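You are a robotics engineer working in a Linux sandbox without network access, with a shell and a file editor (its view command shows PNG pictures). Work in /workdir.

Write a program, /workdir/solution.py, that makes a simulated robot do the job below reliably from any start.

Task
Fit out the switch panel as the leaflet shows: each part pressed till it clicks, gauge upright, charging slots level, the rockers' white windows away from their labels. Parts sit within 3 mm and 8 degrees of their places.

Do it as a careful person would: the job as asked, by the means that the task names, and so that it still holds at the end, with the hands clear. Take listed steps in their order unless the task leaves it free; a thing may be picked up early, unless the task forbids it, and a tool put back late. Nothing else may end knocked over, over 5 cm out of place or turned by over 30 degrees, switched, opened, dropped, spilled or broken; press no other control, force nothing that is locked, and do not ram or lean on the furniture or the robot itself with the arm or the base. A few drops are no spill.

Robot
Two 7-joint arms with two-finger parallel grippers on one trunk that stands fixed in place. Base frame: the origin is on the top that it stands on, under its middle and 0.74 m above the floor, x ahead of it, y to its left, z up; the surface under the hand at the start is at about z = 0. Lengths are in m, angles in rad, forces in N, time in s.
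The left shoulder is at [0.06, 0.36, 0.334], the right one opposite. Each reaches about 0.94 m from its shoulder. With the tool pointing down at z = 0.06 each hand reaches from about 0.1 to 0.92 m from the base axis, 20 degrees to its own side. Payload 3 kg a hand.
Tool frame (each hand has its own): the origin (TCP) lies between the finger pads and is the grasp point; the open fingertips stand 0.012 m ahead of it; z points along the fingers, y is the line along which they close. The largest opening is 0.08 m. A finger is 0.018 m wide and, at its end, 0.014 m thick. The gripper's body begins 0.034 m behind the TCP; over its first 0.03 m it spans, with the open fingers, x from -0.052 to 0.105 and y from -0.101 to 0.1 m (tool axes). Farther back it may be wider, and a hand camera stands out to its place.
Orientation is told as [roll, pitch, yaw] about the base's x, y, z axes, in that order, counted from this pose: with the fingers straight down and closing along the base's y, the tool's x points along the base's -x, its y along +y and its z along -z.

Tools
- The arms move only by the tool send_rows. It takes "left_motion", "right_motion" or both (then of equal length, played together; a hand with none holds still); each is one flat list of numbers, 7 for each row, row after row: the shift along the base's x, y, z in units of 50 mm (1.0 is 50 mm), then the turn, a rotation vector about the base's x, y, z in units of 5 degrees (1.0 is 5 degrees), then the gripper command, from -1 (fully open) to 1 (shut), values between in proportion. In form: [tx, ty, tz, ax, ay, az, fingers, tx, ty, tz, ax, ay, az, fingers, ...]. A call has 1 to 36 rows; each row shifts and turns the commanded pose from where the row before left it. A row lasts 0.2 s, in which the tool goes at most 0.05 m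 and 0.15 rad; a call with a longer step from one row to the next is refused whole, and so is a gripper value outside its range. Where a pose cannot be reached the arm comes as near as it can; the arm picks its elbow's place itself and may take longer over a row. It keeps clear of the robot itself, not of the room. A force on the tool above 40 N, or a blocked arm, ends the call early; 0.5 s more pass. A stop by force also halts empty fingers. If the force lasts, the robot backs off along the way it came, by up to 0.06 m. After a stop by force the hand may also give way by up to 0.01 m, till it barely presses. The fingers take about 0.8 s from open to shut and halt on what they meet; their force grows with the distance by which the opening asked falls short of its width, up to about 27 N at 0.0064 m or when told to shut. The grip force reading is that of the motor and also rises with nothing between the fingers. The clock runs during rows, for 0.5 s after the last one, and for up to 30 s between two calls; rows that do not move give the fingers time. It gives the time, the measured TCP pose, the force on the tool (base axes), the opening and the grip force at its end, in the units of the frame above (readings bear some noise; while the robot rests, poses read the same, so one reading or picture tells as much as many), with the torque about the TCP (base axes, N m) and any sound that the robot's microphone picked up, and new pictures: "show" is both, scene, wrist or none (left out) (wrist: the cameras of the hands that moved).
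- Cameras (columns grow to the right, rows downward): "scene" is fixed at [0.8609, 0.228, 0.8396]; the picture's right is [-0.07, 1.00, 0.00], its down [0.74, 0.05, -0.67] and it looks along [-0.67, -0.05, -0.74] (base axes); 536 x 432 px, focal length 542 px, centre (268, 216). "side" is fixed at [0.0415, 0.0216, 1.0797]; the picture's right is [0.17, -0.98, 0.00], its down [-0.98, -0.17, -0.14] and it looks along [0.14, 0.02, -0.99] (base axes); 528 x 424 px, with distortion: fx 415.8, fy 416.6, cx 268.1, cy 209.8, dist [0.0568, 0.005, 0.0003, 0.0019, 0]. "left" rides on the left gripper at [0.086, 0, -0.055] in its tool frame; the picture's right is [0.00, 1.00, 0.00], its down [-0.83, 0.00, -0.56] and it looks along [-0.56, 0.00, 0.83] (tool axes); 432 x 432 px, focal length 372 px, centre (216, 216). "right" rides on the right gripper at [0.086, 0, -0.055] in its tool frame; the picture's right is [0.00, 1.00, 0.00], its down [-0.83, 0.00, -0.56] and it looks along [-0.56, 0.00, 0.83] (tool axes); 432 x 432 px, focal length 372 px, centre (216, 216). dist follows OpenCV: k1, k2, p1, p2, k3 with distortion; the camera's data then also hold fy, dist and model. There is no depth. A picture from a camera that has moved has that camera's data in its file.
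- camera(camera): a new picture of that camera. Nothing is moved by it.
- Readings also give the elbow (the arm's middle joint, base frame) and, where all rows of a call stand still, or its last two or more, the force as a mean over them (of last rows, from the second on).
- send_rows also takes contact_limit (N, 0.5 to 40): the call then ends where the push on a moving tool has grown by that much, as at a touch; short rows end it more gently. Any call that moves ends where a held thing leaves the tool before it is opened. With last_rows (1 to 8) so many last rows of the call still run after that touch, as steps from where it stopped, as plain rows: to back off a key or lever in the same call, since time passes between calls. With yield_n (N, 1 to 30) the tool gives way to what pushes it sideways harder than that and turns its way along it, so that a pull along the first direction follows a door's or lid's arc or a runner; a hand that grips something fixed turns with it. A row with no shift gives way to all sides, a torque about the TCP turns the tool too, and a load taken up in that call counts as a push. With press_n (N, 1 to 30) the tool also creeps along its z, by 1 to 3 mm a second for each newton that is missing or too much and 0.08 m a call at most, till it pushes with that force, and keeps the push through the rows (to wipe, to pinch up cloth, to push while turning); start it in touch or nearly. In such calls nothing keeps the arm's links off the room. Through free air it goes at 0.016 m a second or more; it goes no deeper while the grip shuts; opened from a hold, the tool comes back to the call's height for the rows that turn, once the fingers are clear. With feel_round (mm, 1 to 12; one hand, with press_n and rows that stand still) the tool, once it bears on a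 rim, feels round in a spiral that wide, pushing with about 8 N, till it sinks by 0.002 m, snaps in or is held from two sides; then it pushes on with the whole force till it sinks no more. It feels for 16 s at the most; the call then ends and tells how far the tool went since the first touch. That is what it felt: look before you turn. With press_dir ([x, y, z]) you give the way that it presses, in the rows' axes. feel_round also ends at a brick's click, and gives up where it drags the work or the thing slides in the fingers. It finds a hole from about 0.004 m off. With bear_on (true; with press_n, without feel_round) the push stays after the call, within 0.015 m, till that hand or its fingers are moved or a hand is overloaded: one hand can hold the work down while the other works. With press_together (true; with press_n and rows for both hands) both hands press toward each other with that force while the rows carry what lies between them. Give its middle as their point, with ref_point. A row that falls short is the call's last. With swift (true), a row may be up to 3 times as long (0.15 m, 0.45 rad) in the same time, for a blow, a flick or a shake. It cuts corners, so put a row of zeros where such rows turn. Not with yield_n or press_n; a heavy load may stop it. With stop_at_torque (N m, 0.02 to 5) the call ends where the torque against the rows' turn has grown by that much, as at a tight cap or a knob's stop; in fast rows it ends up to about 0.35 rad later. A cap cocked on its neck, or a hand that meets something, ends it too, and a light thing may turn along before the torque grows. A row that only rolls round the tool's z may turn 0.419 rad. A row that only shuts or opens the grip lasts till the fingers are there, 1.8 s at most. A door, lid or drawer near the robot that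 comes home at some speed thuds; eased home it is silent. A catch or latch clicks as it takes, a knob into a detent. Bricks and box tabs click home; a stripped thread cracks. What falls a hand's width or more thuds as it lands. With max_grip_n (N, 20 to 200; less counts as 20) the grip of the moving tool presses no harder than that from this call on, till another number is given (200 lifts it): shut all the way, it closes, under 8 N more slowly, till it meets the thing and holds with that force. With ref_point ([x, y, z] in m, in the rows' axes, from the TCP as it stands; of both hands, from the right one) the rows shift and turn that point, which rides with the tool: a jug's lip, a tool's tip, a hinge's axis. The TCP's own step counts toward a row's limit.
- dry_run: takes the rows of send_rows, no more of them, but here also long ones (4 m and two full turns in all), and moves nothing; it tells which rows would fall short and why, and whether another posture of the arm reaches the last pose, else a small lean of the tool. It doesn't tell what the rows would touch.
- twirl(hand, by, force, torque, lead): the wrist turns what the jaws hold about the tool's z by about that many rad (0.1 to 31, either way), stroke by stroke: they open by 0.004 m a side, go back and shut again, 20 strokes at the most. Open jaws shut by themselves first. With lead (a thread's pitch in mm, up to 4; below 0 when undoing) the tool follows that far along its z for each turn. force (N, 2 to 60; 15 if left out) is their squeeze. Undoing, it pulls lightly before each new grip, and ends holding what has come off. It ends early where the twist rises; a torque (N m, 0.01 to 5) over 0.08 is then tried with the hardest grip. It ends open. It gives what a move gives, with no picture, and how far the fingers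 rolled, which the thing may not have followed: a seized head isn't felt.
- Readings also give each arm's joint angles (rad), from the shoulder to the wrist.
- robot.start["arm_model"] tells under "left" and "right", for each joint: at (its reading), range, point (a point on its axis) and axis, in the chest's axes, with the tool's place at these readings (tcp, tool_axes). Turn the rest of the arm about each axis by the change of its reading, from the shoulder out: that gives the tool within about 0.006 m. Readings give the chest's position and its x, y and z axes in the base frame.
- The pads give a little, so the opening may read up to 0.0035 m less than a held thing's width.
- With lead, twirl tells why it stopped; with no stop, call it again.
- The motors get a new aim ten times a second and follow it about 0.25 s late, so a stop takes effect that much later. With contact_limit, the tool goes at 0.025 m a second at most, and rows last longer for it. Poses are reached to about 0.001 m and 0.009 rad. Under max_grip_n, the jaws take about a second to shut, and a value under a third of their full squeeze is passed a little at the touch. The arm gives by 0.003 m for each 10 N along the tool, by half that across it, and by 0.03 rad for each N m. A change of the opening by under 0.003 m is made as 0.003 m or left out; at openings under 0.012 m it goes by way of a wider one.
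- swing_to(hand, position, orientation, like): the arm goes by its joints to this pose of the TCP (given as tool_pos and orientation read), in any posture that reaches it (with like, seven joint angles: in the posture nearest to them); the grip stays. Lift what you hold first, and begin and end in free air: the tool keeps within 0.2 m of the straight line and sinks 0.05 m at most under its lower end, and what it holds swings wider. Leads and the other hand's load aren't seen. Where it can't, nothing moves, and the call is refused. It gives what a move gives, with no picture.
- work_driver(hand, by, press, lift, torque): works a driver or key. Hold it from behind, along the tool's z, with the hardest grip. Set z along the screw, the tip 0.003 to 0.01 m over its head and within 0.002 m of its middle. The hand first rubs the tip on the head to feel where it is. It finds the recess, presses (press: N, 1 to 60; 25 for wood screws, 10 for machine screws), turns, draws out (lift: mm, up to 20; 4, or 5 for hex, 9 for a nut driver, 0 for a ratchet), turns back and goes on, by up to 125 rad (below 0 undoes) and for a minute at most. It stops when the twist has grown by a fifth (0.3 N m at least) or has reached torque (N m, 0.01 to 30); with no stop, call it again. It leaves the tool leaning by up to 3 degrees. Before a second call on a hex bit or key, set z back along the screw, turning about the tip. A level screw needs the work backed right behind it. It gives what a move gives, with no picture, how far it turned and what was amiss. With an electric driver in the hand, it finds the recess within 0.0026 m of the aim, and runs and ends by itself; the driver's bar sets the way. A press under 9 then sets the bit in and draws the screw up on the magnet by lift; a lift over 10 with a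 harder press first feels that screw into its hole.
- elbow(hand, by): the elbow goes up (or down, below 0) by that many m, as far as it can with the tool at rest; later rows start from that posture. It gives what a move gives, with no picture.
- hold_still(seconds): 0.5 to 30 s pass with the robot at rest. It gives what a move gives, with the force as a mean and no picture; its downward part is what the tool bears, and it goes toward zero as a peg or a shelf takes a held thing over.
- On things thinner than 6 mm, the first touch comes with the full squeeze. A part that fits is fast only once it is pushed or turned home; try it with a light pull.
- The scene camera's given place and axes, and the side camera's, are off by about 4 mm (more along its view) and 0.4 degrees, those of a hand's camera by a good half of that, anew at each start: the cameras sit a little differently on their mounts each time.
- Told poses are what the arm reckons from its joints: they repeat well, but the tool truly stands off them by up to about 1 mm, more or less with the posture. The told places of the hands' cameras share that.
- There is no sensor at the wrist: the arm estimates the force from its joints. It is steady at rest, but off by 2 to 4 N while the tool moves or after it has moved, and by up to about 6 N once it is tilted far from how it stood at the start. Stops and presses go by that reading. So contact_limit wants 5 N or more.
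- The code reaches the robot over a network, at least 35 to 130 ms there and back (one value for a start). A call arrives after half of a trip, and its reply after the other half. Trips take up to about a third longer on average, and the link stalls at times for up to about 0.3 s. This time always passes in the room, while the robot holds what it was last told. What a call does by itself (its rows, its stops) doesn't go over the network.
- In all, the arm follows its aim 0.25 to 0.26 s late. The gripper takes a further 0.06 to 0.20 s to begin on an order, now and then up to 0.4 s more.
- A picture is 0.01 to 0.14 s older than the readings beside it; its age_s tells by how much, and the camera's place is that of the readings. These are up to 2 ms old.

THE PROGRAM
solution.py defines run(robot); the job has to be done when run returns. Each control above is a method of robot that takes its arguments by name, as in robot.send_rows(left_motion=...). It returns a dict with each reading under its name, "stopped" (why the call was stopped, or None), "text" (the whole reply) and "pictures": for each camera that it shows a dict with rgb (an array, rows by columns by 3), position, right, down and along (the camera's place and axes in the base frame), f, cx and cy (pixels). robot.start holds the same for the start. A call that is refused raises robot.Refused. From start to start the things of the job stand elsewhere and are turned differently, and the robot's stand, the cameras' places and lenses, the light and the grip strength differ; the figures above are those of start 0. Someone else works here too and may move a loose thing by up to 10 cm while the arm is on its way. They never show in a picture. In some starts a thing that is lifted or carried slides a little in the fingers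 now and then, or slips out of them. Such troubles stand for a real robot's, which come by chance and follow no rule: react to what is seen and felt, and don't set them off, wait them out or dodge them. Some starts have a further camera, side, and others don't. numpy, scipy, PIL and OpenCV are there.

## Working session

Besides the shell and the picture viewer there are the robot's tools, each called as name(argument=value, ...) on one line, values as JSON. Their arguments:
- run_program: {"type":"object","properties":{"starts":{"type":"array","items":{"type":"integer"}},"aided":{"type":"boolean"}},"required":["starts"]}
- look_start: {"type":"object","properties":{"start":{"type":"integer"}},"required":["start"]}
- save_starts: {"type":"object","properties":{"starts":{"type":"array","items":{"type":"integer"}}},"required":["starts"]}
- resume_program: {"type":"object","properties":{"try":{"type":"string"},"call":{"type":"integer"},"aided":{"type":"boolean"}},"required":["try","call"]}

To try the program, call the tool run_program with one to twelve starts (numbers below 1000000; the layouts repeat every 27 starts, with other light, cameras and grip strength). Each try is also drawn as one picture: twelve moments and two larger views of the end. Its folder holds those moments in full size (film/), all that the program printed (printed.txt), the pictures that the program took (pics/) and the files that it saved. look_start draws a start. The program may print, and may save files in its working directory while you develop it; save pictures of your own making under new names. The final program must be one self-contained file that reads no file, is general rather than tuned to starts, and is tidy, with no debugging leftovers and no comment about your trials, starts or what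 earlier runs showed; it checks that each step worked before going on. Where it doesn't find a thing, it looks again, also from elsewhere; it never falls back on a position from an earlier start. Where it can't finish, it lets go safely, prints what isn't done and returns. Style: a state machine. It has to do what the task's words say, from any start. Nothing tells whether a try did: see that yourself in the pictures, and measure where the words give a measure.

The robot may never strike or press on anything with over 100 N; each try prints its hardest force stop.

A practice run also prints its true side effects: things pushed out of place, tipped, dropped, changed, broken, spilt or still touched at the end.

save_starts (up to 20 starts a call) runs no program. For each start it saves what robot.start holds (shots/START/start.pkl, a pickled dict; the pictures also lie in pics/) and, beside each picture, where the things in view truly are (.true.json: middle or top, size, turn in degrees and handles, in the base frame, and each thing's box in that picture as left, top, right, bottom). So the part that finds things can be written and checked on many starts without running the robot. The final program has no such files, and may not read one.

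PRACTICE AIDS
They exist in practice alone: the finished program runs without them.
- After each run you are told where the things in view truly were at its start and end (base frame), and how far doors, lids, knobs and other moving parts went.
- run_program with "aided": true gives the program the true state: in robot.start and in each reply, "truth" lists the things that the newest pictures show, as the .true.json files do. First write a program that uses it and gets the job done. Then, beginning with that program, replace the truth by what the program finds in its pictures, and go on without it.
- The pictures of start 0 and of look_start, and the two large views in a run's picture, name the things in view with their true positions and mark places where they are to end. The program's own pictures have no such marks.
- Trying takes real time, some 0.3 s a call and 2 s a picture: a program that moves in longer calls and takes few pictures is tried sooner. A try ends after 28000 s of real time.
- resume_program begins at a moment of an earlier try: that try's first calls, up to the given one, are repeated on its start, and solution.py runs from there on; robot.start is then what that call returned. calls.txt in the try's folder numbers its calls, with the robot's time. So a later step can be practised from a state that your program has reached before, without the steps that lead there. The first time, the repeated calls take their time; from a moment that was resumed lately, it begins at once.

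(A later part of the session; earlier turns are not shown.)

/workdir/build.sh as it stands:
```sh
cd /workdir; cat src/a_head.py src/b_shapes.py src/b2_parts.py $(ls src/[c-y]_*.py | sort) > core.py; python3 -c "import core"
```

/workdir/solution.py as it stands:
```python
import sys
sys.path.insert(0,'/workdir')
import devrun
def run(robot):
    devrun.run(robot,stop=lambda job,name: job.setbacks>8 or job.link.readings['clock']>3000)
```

```bash
cd /workdir && export OPENBLAS_NUM_THREADS=1 && sh build.sh && cp core.py solution.py && wc -l solution.py && python -c "import ast;ast.parse(open('solution.py').read())" && grep -n "open(\|pickle\|np.load\|imwrite\|truth" solution.py | head; grep -n -i "start [0-9]\|trial\|debug\|earlier run" solution.py | head
```

```text
2249 solution.py
```

```bash
cd /workdir && sed -n 1,560p solution.py
```

```text
"""Fit out the switch panel with two arms.

A state machine (class Job, at the end) surveys the bench with the hand cameras and then takes the
parts in the leaflet's order. A standing part is picked by its head. A lying one is picked by its
body and handed to the other hand, which takes its head. The part and its hole are measured in one
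picture, and the part is lowered, let go, pressed with the fingertips till it clicks and checked.

Poses are 4 x 4 matrices in the base frame. Lengths are in m, angles in rad, forces in N.
"""
import contextlib
import functools
import itertools
from dataclasses import dataclass, replace

import cv2
import numpy as np
from scipy import ndimage
from scipy.optimize import linear_sum_assignment
from scipy.spatial.transform import Rotation

MM = 0.001
DEG = np.pi / 180


class Setback(Exception):
    """A step did not work; the state machine decides how to go on."""
    burden = 1.0  # how much of the patience for a part it uses up
    aversion = 4.0  # what later plans pay for trying the same move again


class Refusal(Setback):
    """A move cannot be made as it was planned, and was not begun."""
    burden, aversion = 0.25, 15.0


class Bump(Setback):
    """A hand met something where there should have been free air."""
    aversion = 12.0


class Stall(Setback):
    """An arm did not get where it was sent, though it met nothing."""


class Missing(Setback):
    """A thing is not where it was thought to be; the bench has to be surveyed again."""


# ======================================================================================= poses

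def shift(x=0.0, y=0.0, z=0.0):
    T = np.eye(4)
    T[:3, 3] = x, y, z
    return T


def turn(axis, angle):
    """Turn about the axis 'x', 'y' or 'z'; an array of angles gives an array of poses."""
    i, j = {"x": (1, 2), "y": (2, 0), "z": (0, 1)}[axis]
    T = np.broadcast_to(np.eye(4), np.shape(angle) + (4, 4)).copy()
    T[..., i, i] = T[..., j, j] = np.cos(angle)
    T[..., j, i] = np.sin(angle)
    T[..., i, j] = -np.sin(angle)
    return T


def pose(position, axes):
    T = shift(*position)
    T[:3, :3] = axes
    return T


def nudge(step):
    """The pose of a small step: three shifts, then a rotation vector."""
    return pose(step[:3], Rotation.from_rotvec(step[3:6]).as_matrix())


def step_of(T):
    return np.concatenate([T[:3, 3], Rotation.from_matrix(T[:3, :3]).as_rotvec()])


def inverse(T):
    return np.linalg.inv(T)


def carry(T, points):
    return points @ np.swapaxes(T[..., :3, :3], -1, -2) + (T[..., None, :3, 3] if T.ndim > 2 else T[:3, 3])


def gap(A, B):
    """Distance and angle between two poses."""
    step = step_of(inverse(A) @ B)
    return np.linalg.norm(step[:3]), np.linalg.norm(step[3:])


def between(A, B, share):
    spin = Rotation.from_matrix(B[:3, :3] @ A[:3, :3].T).as_rotvec()
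    return pose(A[:3, 3] + share * (B[:3, 3] - A[:3, 3]), Rotation.from_rotvec(share * spin).as_matrix() @ A[:3, :3])


def unit(v):
    return v / (np.linalg.norm(v, axis=-1, keepdims=True) + 1e-12)


def wrap(angle):
    return (angle + np.pi) % (2 * np.pi) - np.pi


def heading(T):
    return np.arctan2(T[1, 0], T[0, 0])


DOWN = turn("y", np.pi)  # the tool's axes at roll = pitch = yaw = 0


# ====================================================================================== shapes

class Solid:
    """A convex piece through rings (z, half x, half y) or (z, radius), given in mm."""

    def __init__(self, paint, rings, at=(0, 0)):
        self.paint, self.round = paint, len(rings[0]) == 2
        if self.round:
            angles = np.linspace(0, 2 * np.pi, 40, endpoint=False)
            outline = np.column_stack([np.cos(angles), np.sin(angles)]) * 1.002
        else:
            outline = np.array([[1, -1], [1, 1], [-1, 1], [-1, -1]])
        self.rings = MM * np.array([np.column_stack([outline * ring[1:] + at, np.full(len(outline), ring[0])]) for ring in rings])
        self.flat = len(rings) == 1
        following = np.roll(self.rings, -1, 1)
        self.walls = unit(np.cross(following[:-1] - self.rings[:-1], self.rings[1:] - self.rings[:-1]))
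        self.normals = np.vstack([self.walls.reshape(-1, 3), [0, 0, -1], [0, 0, 1]])
        self.offsets = (self.normals * np.vstack([self.rings[:-1].reshape(-1, 3), self.rings[0, 0], self.rings[-1, 0]])).sum(1)

    def edges(self, spacing):
        """Rows of point, direction and the normals of the two faces that meet there."""
        count = self.rings.shape[1]
        up = np.tile([0.0, 0, 1], (1, count, 1))
        faces = np.concatenate([up, up] if self.flat else [-up, self.walls, up])
        lines = [(ring[i], ring[(i + 1) % count], faces[k, i], faces[k + 1, i]) for k, ring in enumerate(self.rings) for i in range(count)]
        lines += [(self.rings[k, i], self.rings[k + 1, i], wall[i - 1], wall[i]) for k, wall in enumerate(self.walls) for i in range(count)]
        return np.array([[*(a + share * (b - a)), *unit(b - a), *one, *other]
                         for a, b, one, other in lines for share in spread(np.linalg.norm(b - a), spacing)])

    def skin(self, spacing):
        """Rows of point and normal, evenly spread over the surface."""
        rows = []
        for lower, upper, wall in zip(self.rings, self.rings[1:], self.walls):
            corners = np.linalg.norm(np.roll(lower, -1, 0) - lower, axis=1).cumsum()
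            for rise in spread(np.linalg.norm(upper[0] - lower[0]), spacing):
                ring = lower + rise * (upper - lower)
                place = np.interp(spread(corners[-1], spacing) * corners[-1], np.r_[0, corners], np.arange(len(ring) + 1))
                index, share = place.astype(int), place[:, None] % 1
                rows.append(np.hstack([ring[index] * (1 - share) + np.roll(ring, -1, 0)[index] * share, wall[index]]))
        for ring, sign in [(self.rings[-1], 1)] + ([] if self.flat else [(self.rings[0], -1)]):
            low, size = ring.min(0), np.ptp(ring, axis=0)
            shares = np.array(list(itertools.product(spread(size[0], spacing), spread(size[1], spacing), [0])))
            points = (low + shares * size)[(np.hypot(*(shares[:, :2] - 0.5).T) < 0.5) | (not self.round)]
            rows.append(np.hstack([points, np.tile([0, 0, sign], (len(points), 1))]))
        return np.vstack(rows)

    def hides(self, points, eye):
        """Which of the points lie behind this piece, seen from the eye."""
        if self.flat:
            low, high = self.rings[0].min(0), self.rings[0].max(0)
            inside = np.linalg.norm((points - (low + high) / 2)[:, :2] / (high - low)[:2], ord=2 if self.round else np.inf, axis=1) < 0.5
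            return inside & (points[:, 2] < low[2] - 0.01 * MM) & (points[:, 2] > low[2] - 0.2 * MM)
        rate = (eye - points) @ self.normals.T
        with np.errstate(divide="ignore", invalid="ignore"):
            reach = (self.offsets - 0.1 * MM - points @ self.normals.T) / rate
        return np.maximum(np.where(rate < 0, reach, 0).max(1), 0) < np.minimum(np.where(rate >= 0, reach, 1).min(1), 1)


def spread(length, spacing):
    count = max(1, round(length / spacing))
    return (np.arange(count) + 0.5) / count


class Shape:
    """Convex pieces and flat markings, sampled for matching against pictures and for clearance."""

    def __init__(self, *solids, spacing=1.5 * MM, lowest_edge=-np.inf):
        self.solids = solids
        edges, skins = [solid.edges(spacing) for solid in solids], [solid.skin(2 * spacing) for solid in solids]
        edges = [rows[rows[:, 2] > lowest_edge] for rows in edges]
        self.edges, self.skin = np.vstack(edges), np.vstack(skins)
        self.skin_paints = np.repeat([PAINTS.index(solid.paint) if solid.paint else -1 for solid in solids], [len(skin) for skin in skins])
        self.patch = (2 * spacing) ** 2
        bend = (self.edges[:, 6:9] * self.edges[:, 9:12]).sum(1)
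        self.sharp = (bend < 0.2) | np.repeat([solid.flat for solid in solids], [len(edge) for edge in edges])
        self.corners = np.vstack([solid.rings.reshape(-1, 3) for solid in solids])
        self.cloud = np.vstack([self.corners] + [skin[:, :3] for skin, solid in zip(skins, solids) if not solid.flat])
        self.middle = (self.corners.min(0) + self.corners.max(0)) / 2
        self.radius = np.linalg.norm(self.corners - self.middle, axis=1).max()
        self.aspects = {}

    def hides(self, points, eye):
        return np.any([solid.hides(points, eye) for solid in self.solids], 0)

    def outline(self, eye):
        """Points and directions of the edges that show from the eye."""
        towards = eye - self.edges[:, :3]
        one, other = (self.edges[:, 6:9] * towards).sum(1) > 0, (self.edges[:, 9:12] * towards).sum(1) > 0
        edges = self.edges[(one != other) | (one & self.sharp)]
        edges = edges[~self.hides(edges[:, :3], eye)]
        return edges[:, :3], edges[:, 3:6]

    def face(self, eye):
        """Surface points that show from the eye, their paints and their areas as seen."""
        slant = (self.skin[:, 3:] * unit(eye - self.skin[:, :3])).sum(1)
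        shown = np.flatnonzero(slant > 0.1)
        shown = shown[~self.hides(self.skin[shown, :3], eye)]
        return self.skin[shown, :3], self.skin_paints[shown], slant[shown] * self.patch

    def aspect(self, eye):
        """Roughly the face and the outline for a distant eye, remembered by direction."""
        direction = tuple(np.round(5 * unit(eye - self.middle)))
        if direction not in self.aspects:
            eye = self.middle + 0.4 * unit(np.array(direction))
            self.aspects[direction] = [[values[::2] for values in part] for part in (self.face(eye), self.outline(eye))]
        return self.aspects[direction]


# ==================================================================================== the hand

CAMERA_MOUNT = shift(0.086, 0, -0.055) @ turn("y", -34.25 * DEG) @ turn("z", 90 * DEG)
TIP = 12 * MM  # how far the fingertips stand ahead of the tool's origin
WIDEST = 80 * MM


class Fingertips:
    """The clean edges of the fully opened black fingertips, in the tool frame. They tell how the camera sits."""
    LINES = MM * np.array([[(9, 41.75, 9), (9, 48.1, 9.05)], [(-9, 41.25, -5.7), (-9, 48.1, -5.9)], [(9, 49.25, 7.4), (9, 49.45, -4.9)],
                           [(7, 47.6, -6.9), (-7, 47.5, -6.9)], [(-9, 40.4, -5.9), (-9, 40.15, 0)]])

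    def outline(self, eye):
        starts, ends = np.vstack([self.LINES, self.LINES * [1, -1, 1]]).transpose(1, 0, 2)
        return np.linspace(starts, ends, 8).reshape(-1, 3), np.tile(unit(ends - starts), (8, 1))


def hand_boxes(opening):
    """Low and high corners of the hand's boxes in the tool frame; the last four are the fingers."""
    half = opening / 2 / MM
    boxes = [[(-32, -102, -126), (32, 102, -34)], [(-52, -25, -75), (-30, 25, -34)],
             [(65, -22, -85), (108, 22, -34)], [(30, -22, -126), (80, 22, -60)]]
    for wide, thick, back, front in [(10.5, 27, -34, -8), (9, 15, -8, 12)]:
        boxes += [[(-wide, half, back), (wide, half + thick, front)], [(-wide, -half - thick, back), (wide, -half, front)]]
    return MM * np.array(boxes)


@functools.lru_cache(None)
def hand_points(opening_mm):
    """Points on the hand's body and on its fingers, in the tool frame."""
    clouds = []
    for (low, high), spacing in zip(hand_boxes(opening_mm * MM), [10 * MM] * 4 + [5 * MM] * 4):
        grid = np.stack(np.meshgrid(*[np.linspace(a, b, 2 + int((b - a) / spacing)) for a, b in zip(low, high)]), -1).reshape(-1, 3)
        clouds.append(grid[((grid == low) | (grid == high)).any(1)])
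    return np.vstack(clouds[:4]), np.vstack(clouds[4:])


@functools.lru_cache(None)
def hand_solids(opening_mm):
    return [Solid(None, [(z, *(high - low)[:2] / 2) for z in (low[2], high[2])], (low + high)[:2] / 2)
            for low, high in hand_boxes(opening_mm * MM) / MM]


def hand_gap(points, opening):
    """The least distance of points, given in the tool frame, from the hand."""
    low, high = hand_boxes(opening).transpose(1, 0, 2)[:, :, None]
    return np.linalg.norm(np.maximum(np.maximum(low - points, points - high), 0), axis=2).min()


# ======================================================================== the panel and its parts

HUES = {"red": 0, "blue": 121, "teal": 178, "green": -144, "yellow": -78, "wood": -53}  # in degrees, of the tints
PAINTS = ["black", "grey", "white", *HUES]
PANEL_TOP = 51 * MM
ROCKER_COLOURS = ["red", "green", "blue", "yellow"]
ROCKER_COLUMNS = [-84, -28, 28, 84]
ROCKER_ROW, LABEL_ROW, ROUND_ROW = -28, -63, 36

# The panel's frame: origin in the middle of its top, x along it, y from the labels to the round holes.
PANEL = Shape(
    Solid("wood", [(-51, 130, 75), (0, 130, 75)]),
    Solid("black", [(0.05, 24.1)], (-86, ROUND_ROW)), Solid("black", [(0.05, 14.1)], (-15, ROUND_ROW)),
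    Solid("black", [(0.05, 12.6)], (40, ROUND_ROW)), Solid("black", [(0.05, 12.1, 12.1)], (96, ROUND_ROW)),
    *[Solid("black", [(0.05, 10.6, 18.6)], (x, ROCKER_ROW)) for x in ROCKER_COLUMNS],
    *[Solid(None, [(0.05, 21.75, 7.2)], (x, LABEL_ROW)) for x in ROCKER_COLUMNS], spacing=2.5 * MM, lowest_edge=-MM)


@dataclass(eq=False)
class Grasp:
    tool: np.ndarray  # the tool's pose in the part's frame
    width: float
    kind: str  # "head": fit for seating the part, "body": for handing it over, "rough": only for shifting it on the bench
    cost: float


@dataclass(eq=False)
class Part:
    """A part's frame has z along its axis and its origin on the face that comes to rest on the seat."""
    name: str
    paint: str  # the paint by which it is spotted
    shape: Shape
    head: tuple  # where it is held for seating, in mm: the fingertips' height, then radius or half x and half y
    body: tuple  # where else it is held: the lower end's height, then the same
    seat: np.ndarray = None  # its place in the panel's frame
    turns: tuple = (0,)  # the turns in degrees about its axis by which it may be seated
    depth: float = None  # how far it travels into its seat
    marks: tuple = None  # what tells its turn: 1 for light or -1 for dark marks, the face's height and strokes, in mm
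    pose: np.ndarray = None  # where it rests; None while it is held or lost
    last_place: np.ndarray = None  # where it was when it got lost
    leans: bool = False
    searches_in_vain: int = 0
    marks_read: bool = False
    seated: bool = False

    @property
    def round(self):
        return len(self.body) == 2

    @property
    def has_stem(self):
        """Whether it goes into a hole; if not, it has a bore that goes onto a shaft."""
        return self.shape.corners[:, 2].min() < 0

    def rests(self):
        """The poses in which it can lie on the bench, but for place and heading."""
        tilts = np.arange(0, 360, 0.5) * DEG
        rests = []
        for roll in (0,) if self.body[1] == self.body[-1] else (0, 90 * DEG):
            poses = turn("y", tilts) @ turn("z", roll) @ shift(*-self.shape.cloud.mean(0))
            heights = -carry(poses, self.shape.corners)[..., 2].min(1)
            steady = np.flatnonzero(heights == ndimage.minimum_filter1d(heights, 61, mode="wrap"))
            for index in steady[tilts[steady] <= np.pi]:
                if roll == 0 or 0 < tilts[index] < np.pi:
                    rests.append(shift(z=heights[index]) @ poses[index])
        return rests

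    def grasps(self):
        """The proper ways to hold it: by the head from above, and across the body."""
        grasps = []
        for roll in range(0, 360, 10 if self.round else 90):
            about = turn("z", roll * DEG)
            head_width, body_width = (2 * MM * (zone[1] if roll % 180 else zone[-1]) for zone in (self.head, self.body))
            for pitch in np.array([0, -9, 9, -18, 18, -27, 27]) * DEG:
                height = self.head[0] * MM + TIP * np.cos(pitch) + 9 * MM * abs(np.sin(pitch))
                grasps.append(Grasp(about @ shift(z=height) @ turn("y", pitch) @ DOWN, head_width, "head", 5 * abs(pitch) + 20 * head_width))
            for pitch, flip in itertools.product(np.array([82, 70, 94, 106, 118, 130, 160, 180]) * DEG, (0, np.pi)):
                tool = about @ shift(z=(self.body[0] + 7.5) * MM) @ turn("y", pitch) @ shift(z=(8 if self.round else 10) * MM)
                grasps.append(Grasp(tool @ DOWN @ turn("z", flip), body_width, "body", 1.5 * abs(pitch - 85 * DEG)))
        return [grasp for grasp in grasps if hand_gap(carry(inverse(grasp.tool), self.shape.cloud), grasp.width + 3 * MM) > 0.3 * MM]

    def touch(self, tool):
        """Where a tool, turned as given, has its fingertips on the middle of the part's face, and their opening: a shaft goes between them."""
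        x, y, z = self.shape.corners.T
        face = z[np.hypot(x, y) > 8 * MM].max()
        tips = carry(tool, np.array([[-8 * MM, 0, TIP], [0, 0, TIP + MM], [8 * MM, 0, TIP]]))
        return shift(*(carry(self.pose, np.array([0, 0, face])) - tips[tips[:, 2].argmin()])) @ tool, 13 * MM * (z.max() > face + MM)

    def rough_grasp(self, tool):
        """The grasp that the fingers get if they shut at about this pose, or None if they would glance off."""
        x, y, z = carry(inverse(tool), self.shape.cloud).T
        sure, possible = ((abs(x) < 8.5 * MM + more) & (z < TIP - 1.5 * MM + more) for more in (-2 * MM, 2 * MM))
        if sure.sum() > 20 and z.min() > -28 * MM:
            low, high = y[possible].min(), y[possible].max()
            slope = max(y[sure].min() - low, high - y[sure].max()) / (4 * MM)
            if slope < (0.35 if self.round else 0.55) and high - low < WIDEST - 10 * MM:
                return Grasp(tool @ shift(y=(low + high) / 2), high - low, "rough", 5 * slope + 3 * ramp(TIP - z[sure].min(), 9 * MM, 4 * MM))


def stem(paint, length, *half, lead=2.4):
    """The piece of a part that goes through the panel, with a tapered lead."""
    return Solid(paint, [(-length, *np.subtract(half, 0.7 * lead)), (lead - length, *half), (0, *half)])


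def leaflet_parts():
    """The parts in the leaflet's order. The rockers get their seats when the labels have been read."""
    any_turn = tuple(range(0, 360, 15))
    ticks = [21 * np.array([np.cos(angle), np.sin(angle)] * 2) for angle in np.linspace(-45, 225, 21) * DEG]
    needle, figures = (2, 2, -14, -14), [(-2, 9, -2, 14), (2, 9, 2, 14), (7.5, -9, 7.5, -5), (12, -9, 12, -5), (-8, -13, 8, -13)]
    slots, window = [(-6, y, 6, y) for y in (-4.7, 4.7)], [(-5, y, 5, y) for y in (9, 11, 13)]
    gauge = Shape(stem("black", 28, 23.95, lead=2.85), Solid("grey", [(0, 28), (8.5, 28), (11.2, 26.4)]), Solid("white", [(11.25, 24.05)]))
    charging = Shape(stem("black", 30, 14.05), Solid("teal", [(0, 18), (9.2, 18), (11.2, 16.6)]))
    power = Shape(stem("grey", 30, 12.6), Solid("white", [(0, 16.55), (10.55, 16.55)]), Solid(None, [(10.6, 10.25)]))
    dimmer = Shape(stem("black", 22.35, 12.1, 12.1), Solid("grey", [(0, 16.9, 16.9), (8.75, 16.9, 16.9)]),
                   Solid("grey", [(8.75, 2.95), (20.3, 2.95), (21.75, 1.5)]))
    knob = Shape(Solid("black", [(0, 12.9), (17.9, 12.9), (20, 11.4)]))
    parts = [
        Part("gauge", "white", gauge, (3, 28), (-28, 24), shift(-86 * MM, ROUND_ROW * MM), (0,), 28 * MM, (-1, 11.2, [needle, *ticks, *figures])),
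        Part("charging outlet", "teal", charging, (3, 18), (-30, 14), shift(-15 * MM, ROUND_ROW * MM), (0, 180), 30 * MM, (1, 11.2, slots)),
        Part("power outlet", "white", power, (3, 16.6), (-30, 12.6), shift(40 * MM, ROUND_ROW * MM), any_turn, 30 * MM),
        Part("dimmer", "black", dimmer, (2.7, 17, 17), (-22.4, 12.1, 12.1), shift(96 * MM, ROUND_ROW * MM), (0, 90, 180, 270), 22.4 * MM),
        Part("knob", "black", knob, (7, 12.9), (-5, 12.9), shift(96 * MM, ROUND_ROW * MM, 9.5 * MM), any_turn, 12 * MM)]
    for colour in ROCKER_COLOURS:
        rocker = Shape(stem("black", 26.5, 10.5, 18.7), Solid("black", [(0, 12.9, 21.9), (3.55, 12.9, 21.9)]),
                       Solid(colour, [(3.55, 8.9, 16.85), (4.55, 10.5, 18.45), (13.65, 10.5, 18.45), (14.8, 9.35, 17.3)]))
        parts.append(Part(colour + " rocker", colour, rocker, (6, 10.5, 18.45), (-26.5, 10.5, 18.7), depth=26.5 * MM, marks=(1, 14.8, window)))
    return parts


# ================================================================================== kinematics

# The arm stretched straight up, from its shoulder: each joint's axis and a point on it.
JOINT_AXES = "zyzyzyz"
ELBOW, WRIST, TCP = np.array([[0.0825, 0, 0.316], [0, 0, 0.700], [-0.088, 0, 0.907]])
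JOINT_POINTS = np.array([[0, 0, 0], [0, 0, 0], [0, 0, 0], ELBOW, WRIST, WRIST, TCP])
# The right arm's links in that posture as capsules: link, both ends, radius. The left arm is its mirror image.
LINK_CAPSULES = [
    (1, (0, 0, -0.19), (0, -0.03, -0.05), 0.065), (1, (0, -0.07, 0), (0, 0, 0), 0.065),
    (2, (0, 0.07, 0), (0, 0, 0), 0.065), (2, (0, 0.03, 0.06), (0, 0, 0.19), 0.065),
    (3, (0, 0, 0.19), (0.06, 0.04, 0.29), 0.062), (3, (0.0825, 0.055, 0.316), ELBOW, 0.06),
    (4, (0.0825, -0.055, 0.316), ELBOW, 0.06), (4, (0.06, -0.04, 0.34), (0, 0, 0.42), 0.062),
    (5, (0, 0, 0.42), (0, 0.01, 0.50), 0.062), (5, (0, 0.06, 0.53), (0, 0.09, 0.64), 0.04),
    (5, (0, 0.075, 0.70), WRIST, 0.055), (6, WRIST, (-0.088, 0, 0.70), 0.05),
    (6, (-0.088, 0, 0.685), (-0.088, 0, 0.75), 0.048), (7, (-0.088, 0, 0.77), (-0.088, 0, 0.79), 0.048)]
# The hand as capsules in the tool frame, for coarse checks.
HAND_CAPSULES = [
    ((0, -0.075, -0.068), (0, 0.075, -0.068), 0.042), ((-0.034, 0, -0.057), (-0.034, 0, -0.057), 0.036),
    ((0.03, 0, -0.10), (0.087, 0, -0.058), 0.03), ((0, -0.045, -0.008), (0, 0.045, -0.008), 0.024)]


def capsule_balls(a, b, radius):
    a, b = np.array(a, float), np.array(b, float)
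    count = 1 + int(np.ceil(np.linalg.norm(b - a) / (0.8 * radius)))
    return [(*(a + share * (b - a)), radius) for share in np.linspace(0, 1, count)]


# The post between the arms as balls, less the gap that the robot keeps from itself, and its low parts as a shape.
POST = np.array([(0, 0, 0.02, 0.03), *capsule_balls((0, 0, 0.1), (-0.1, 0, 0.65), 0.015)])
POST_FOOT = Shape(Solid(None, [(0, 55), (35, 55)]), Solid(None, [(0, 90, 26), (105, 90, 26)], (-23, 0)))
ROBOT_FEET = [((0.05, 0.36), 0.125), ((0.05, -0.36), 0.125), ((-0.02, 0), 0.095)]  # where the robot hides the bench
BENCH_BACK = 0.03  # the robot stands at the bench's back edge, with only the aisle behind this line


class Chain:
    """One arm's kinematics and shape. Joint angles q are in the robot's own signs."""

    def __init__(self, model, chest):
        self.shoulder = carry(chest, np.array(model["point"][0]))
        self.limits = np.array(model["range"])
        self.signs = np.array([np.sign(model["axis"][0][2]) if axis == "z" else 1.0 for axis in JOINT_AXES])
        balls = [(link, *ball) for link, *capsule in LINK_CAPSULES for ball in capsule_balls(*capsule)]
        balls += [(8, *ball) for capsule in HAND_CAPSULES for ball in capsule_balls(*capsule)]
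        balls = np.array(balls)
        self.ball_links, self.ball_centres, self.ball_radii = balls[:, 0].astype(int), balls[:, 1:4] * [1, self.signs[0], 1], balls[:, 4]
        self.foot = np.array([(self.shoulder[0] - 0.01, self.shoulder[1], z, radius) for z, radius in [(0, 0.085), (0.06, 0.08), (0.12, 0.065)]]
                             + [(*self.shoulder[:2], z, 0.058) for z in (0.17, 0.22, 0.28, 0.33)])

    def frames(self, q):
        """For postures (n, 7), the poses (n, 9, 4, 4) of the foot, the seven links and the tool."""
        angles = np.atleast_2d(q) * self.signs
        frames = np.empty((len(angles), 9, 4, 4))
        frames[:, 0], frames[:, 1:8:2], frames[:, 2:8:2], frames[:, 8] = shift(*self.shoulder), turn("z", angles[:, ::2]), turn("y", angles[:, 1::2]), shift(*TCP)
        frames[:, 1:8, :3, 3] = JOINT_POINTS - (frames[:, 1:8, :3, :3] @ JOINT_POINTS[..., None])[..., 0]
        for link in range(1, 9):
            frames[:, link] = frames[:, link - 1] @ frames[:, link]
        return frames

    def tool(self, q):
        return self.frames(q)[0, 8]

    def balls(self, q):
        frames = self.frames(q)
        return np.concatenate([carry(frames[:, link], self.ball_centres[self.ball_links == link]) for link in range(1, 9)], 1)

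    def body(self, q, hand=True):
        """The whole arm in one posture, as rows of centre and radius."""
        return np.vstack([self.foot, np.column_stack([self.balls(q)[0], self.ball_radii])[(self.ball_links < 8) | hand]])

    def slack(self, q):
        """How far the nearest joint is from its limit."""
        return np.minimum(q - self.limits[:, 0], self.limits[:, 1] - q).min(-1)

    def leverage(self, q):
        """The joints' levers for an upright push on the tool. Where they are short, the arm is stiff and bounces on what it presses."""
        heights = self.frames(q + 1e-4 * np.eye(8, 7))[:, 8, 2, 3]
        return np.linalg.norm(heights[:7] - heights[7]) / 1e-4

    def postures(self, T, slack=0.08):
        """Postures that put the tool at T, solved in closed form for a fan of last-joint angles."""
        a7 = np.tile(np.linspace(*self.limits[6], 72) * self.signs[6], 2)
        R6 = (T @ turn("z", -a7))[:, :3, :3]
        reach = T[:3, 3] - R6 @ (TCP - WRIST) - self.shoulder
        upper, fore = ELBOW, WRIST - ELBOW
        cosine = ((reach ** 2).sum(1) - upper @ upper - fore @ fore) / (2 * np.linalg.norm(upper) * np.linalg.norm(fore))
        a4 = np.arctan2(upper[0], upper[2]) - np.arctan2(fore[0], fore[2]) + np.arccos(np.clip(cosine, -1, 1))
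        in4 = turn("y", -a4)[:, :3, :3] @ upper + fore
        in6 = np.einsum("nji,nj->ni", R6, reach)
        ratio = in4[:, 2] / np.hypot(in6[:, 0], in6[:, 2])
        a6 = np.repeat([1, -1], len(a7) // 2) * np.arccos(np.clip(ratio, -1, 1)) - np.arctan2(in6[:, 0], in6[:, 2])
        in5 = np.einsum("nij,nj->ni", turn("y", a6)[:, :3, :3], in6)
        a5 = np.arctan2(0, in4[:, 0]) - np.arctan2(in5[:, 1], in5[:, 0])
        R3 = R6 @ (turn("y", -a6) @ turn("z", -a5) @ turn("y", -a4))[:, :3, :3]
        a1, a2, a3 = np.arctan2(R3[:, 1, 2], R3[:, 0, 2]), np.arccos(np.clip(R3[:, 2, 2], -1, 1)), np.arctan2(R3[:, 2, 1], -R3[:, 2, 0])
        solved = (abs(cosine) < 1) & (abs(ratio) < 1)
        angles = np.vstack([np.column_stack([a1, a2, a3, a4, a5, a6, a7])[solved],
                            np.column_stack([a1 + np.pi, -a2, a3 + np.pi, a4, a5, a6, a7])[solved]])
        middle = self.limits.mean(1)
        q = middle + wrap(angles * self.signs - middle)
        return q[self.slack(q) > slack]

    def follow(self, q, T):
        """Bring postures (n, 7) to a nearby tool pose by the least joint motion; also tells which arrived."""
        q = np.array(np.atleast_2d(q))
        axes = np.array([np.eye(3)["xyz".index(axis)] for axis in JOINT_AXES]) * self.signs[:, None]
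        for _ in range(8):
            frames = self.frames(q)
            links, tool = frames[:, 1:8], frames[:, 8]
            rest = T[:3, :3] @ tool[:, :3, :3].transpose(0, 2, 1)
            spin = (rest[:, [2, 0, 1], [1, 2, 0]] - rest[:, [1, 2, 0], [2, 0, 1]]) / 2
            error = np.hstack([T[:3, 3] - tool[:, :3, 3], 0.3 * spin])
            size = np.linalg.norm(error, axis=1)
            if size.max() < 2e-4:
                break
            along = np.einsum("nkij,kj->nki", links[..., :3, :3], axes)
            lever = tool[:, None, :3, 3] - np.einsum("nkij,kj->nki", links[..., :3, :3], JOINT_POINTS) - links[..., :3, 3]
            J = np.concatenate([np.cross(along, lever), 0.3 * along], 2)
            error *= np.minimum(1, 0.045 / (size + 1e-9))[:, None]
            q += (J @ np.linalg.solve(J.transpose(0, 2, 1) @ J + 1e-5 * np.eye(6), error[..., None]))[..., 0]
        return q, size < 5e-4


# ==================================================================================== pictures

def sample(image, uv, border=cv2.BORDER_REPLICATE):
    """The image's values at pixel places of any shape (..., 2)."""
    flat = uv.reshape(-1, 2).astype(np.float32)
    grid = np.resize(flat, (-(-len(flat) // 1024), 1024, 2))
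    values = cv2.remap(image, grid, None, cv2.INTER_LINEAR, borderMode=border)
    return values.reshape(grid.size // 2, -1)[:len(flat)].reshape(uv.shape[:-1] + image.shape[2:])


def ramp(values, zero, one):
    return np.clip((values - zero) / (one - zero), 0, 1)


def tints(rgb):
    """Log red over green, log blue over green and log brightness."""
    logs = np.log(cv2.GaussianBlur(np.float32(rgb), (0, 0), 1.0) + 2)
    return np.dstack([logs[..., 0] - logs[..., 1], logs[..., 2] - logs[..., 1], logs.mean(2)])


class Camera:
    """What is learned about one hand's camera: how it truly sits and how it renders the bench."""

    def __init__(self):
        self.mount = np.eye(4)
        self.bench_tint = None

    def learn_bench(self, views):
        """The bench has the commonest tint in pictures taken from high up."""
        values = np.vstack([tints(view.rgb)[::3, ::3].reshape(-1, 3) for view in views])
        counts, *bins = np.histogram2d(values[:, 0], values[:, 1], 200, [[-0.5, 0.5]] * 2)
        peak = np.unravel_index(ndimage.gaussian_filter(counts, 1.5).argmax(), counts.shape)
        near = np.hypot(values[:, 0] - bins[0][peak[0]], values[:, 1] - bins[1][peak[1]]) < 0.025
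        self.bench_tint = np.median(values[near], 0)
```

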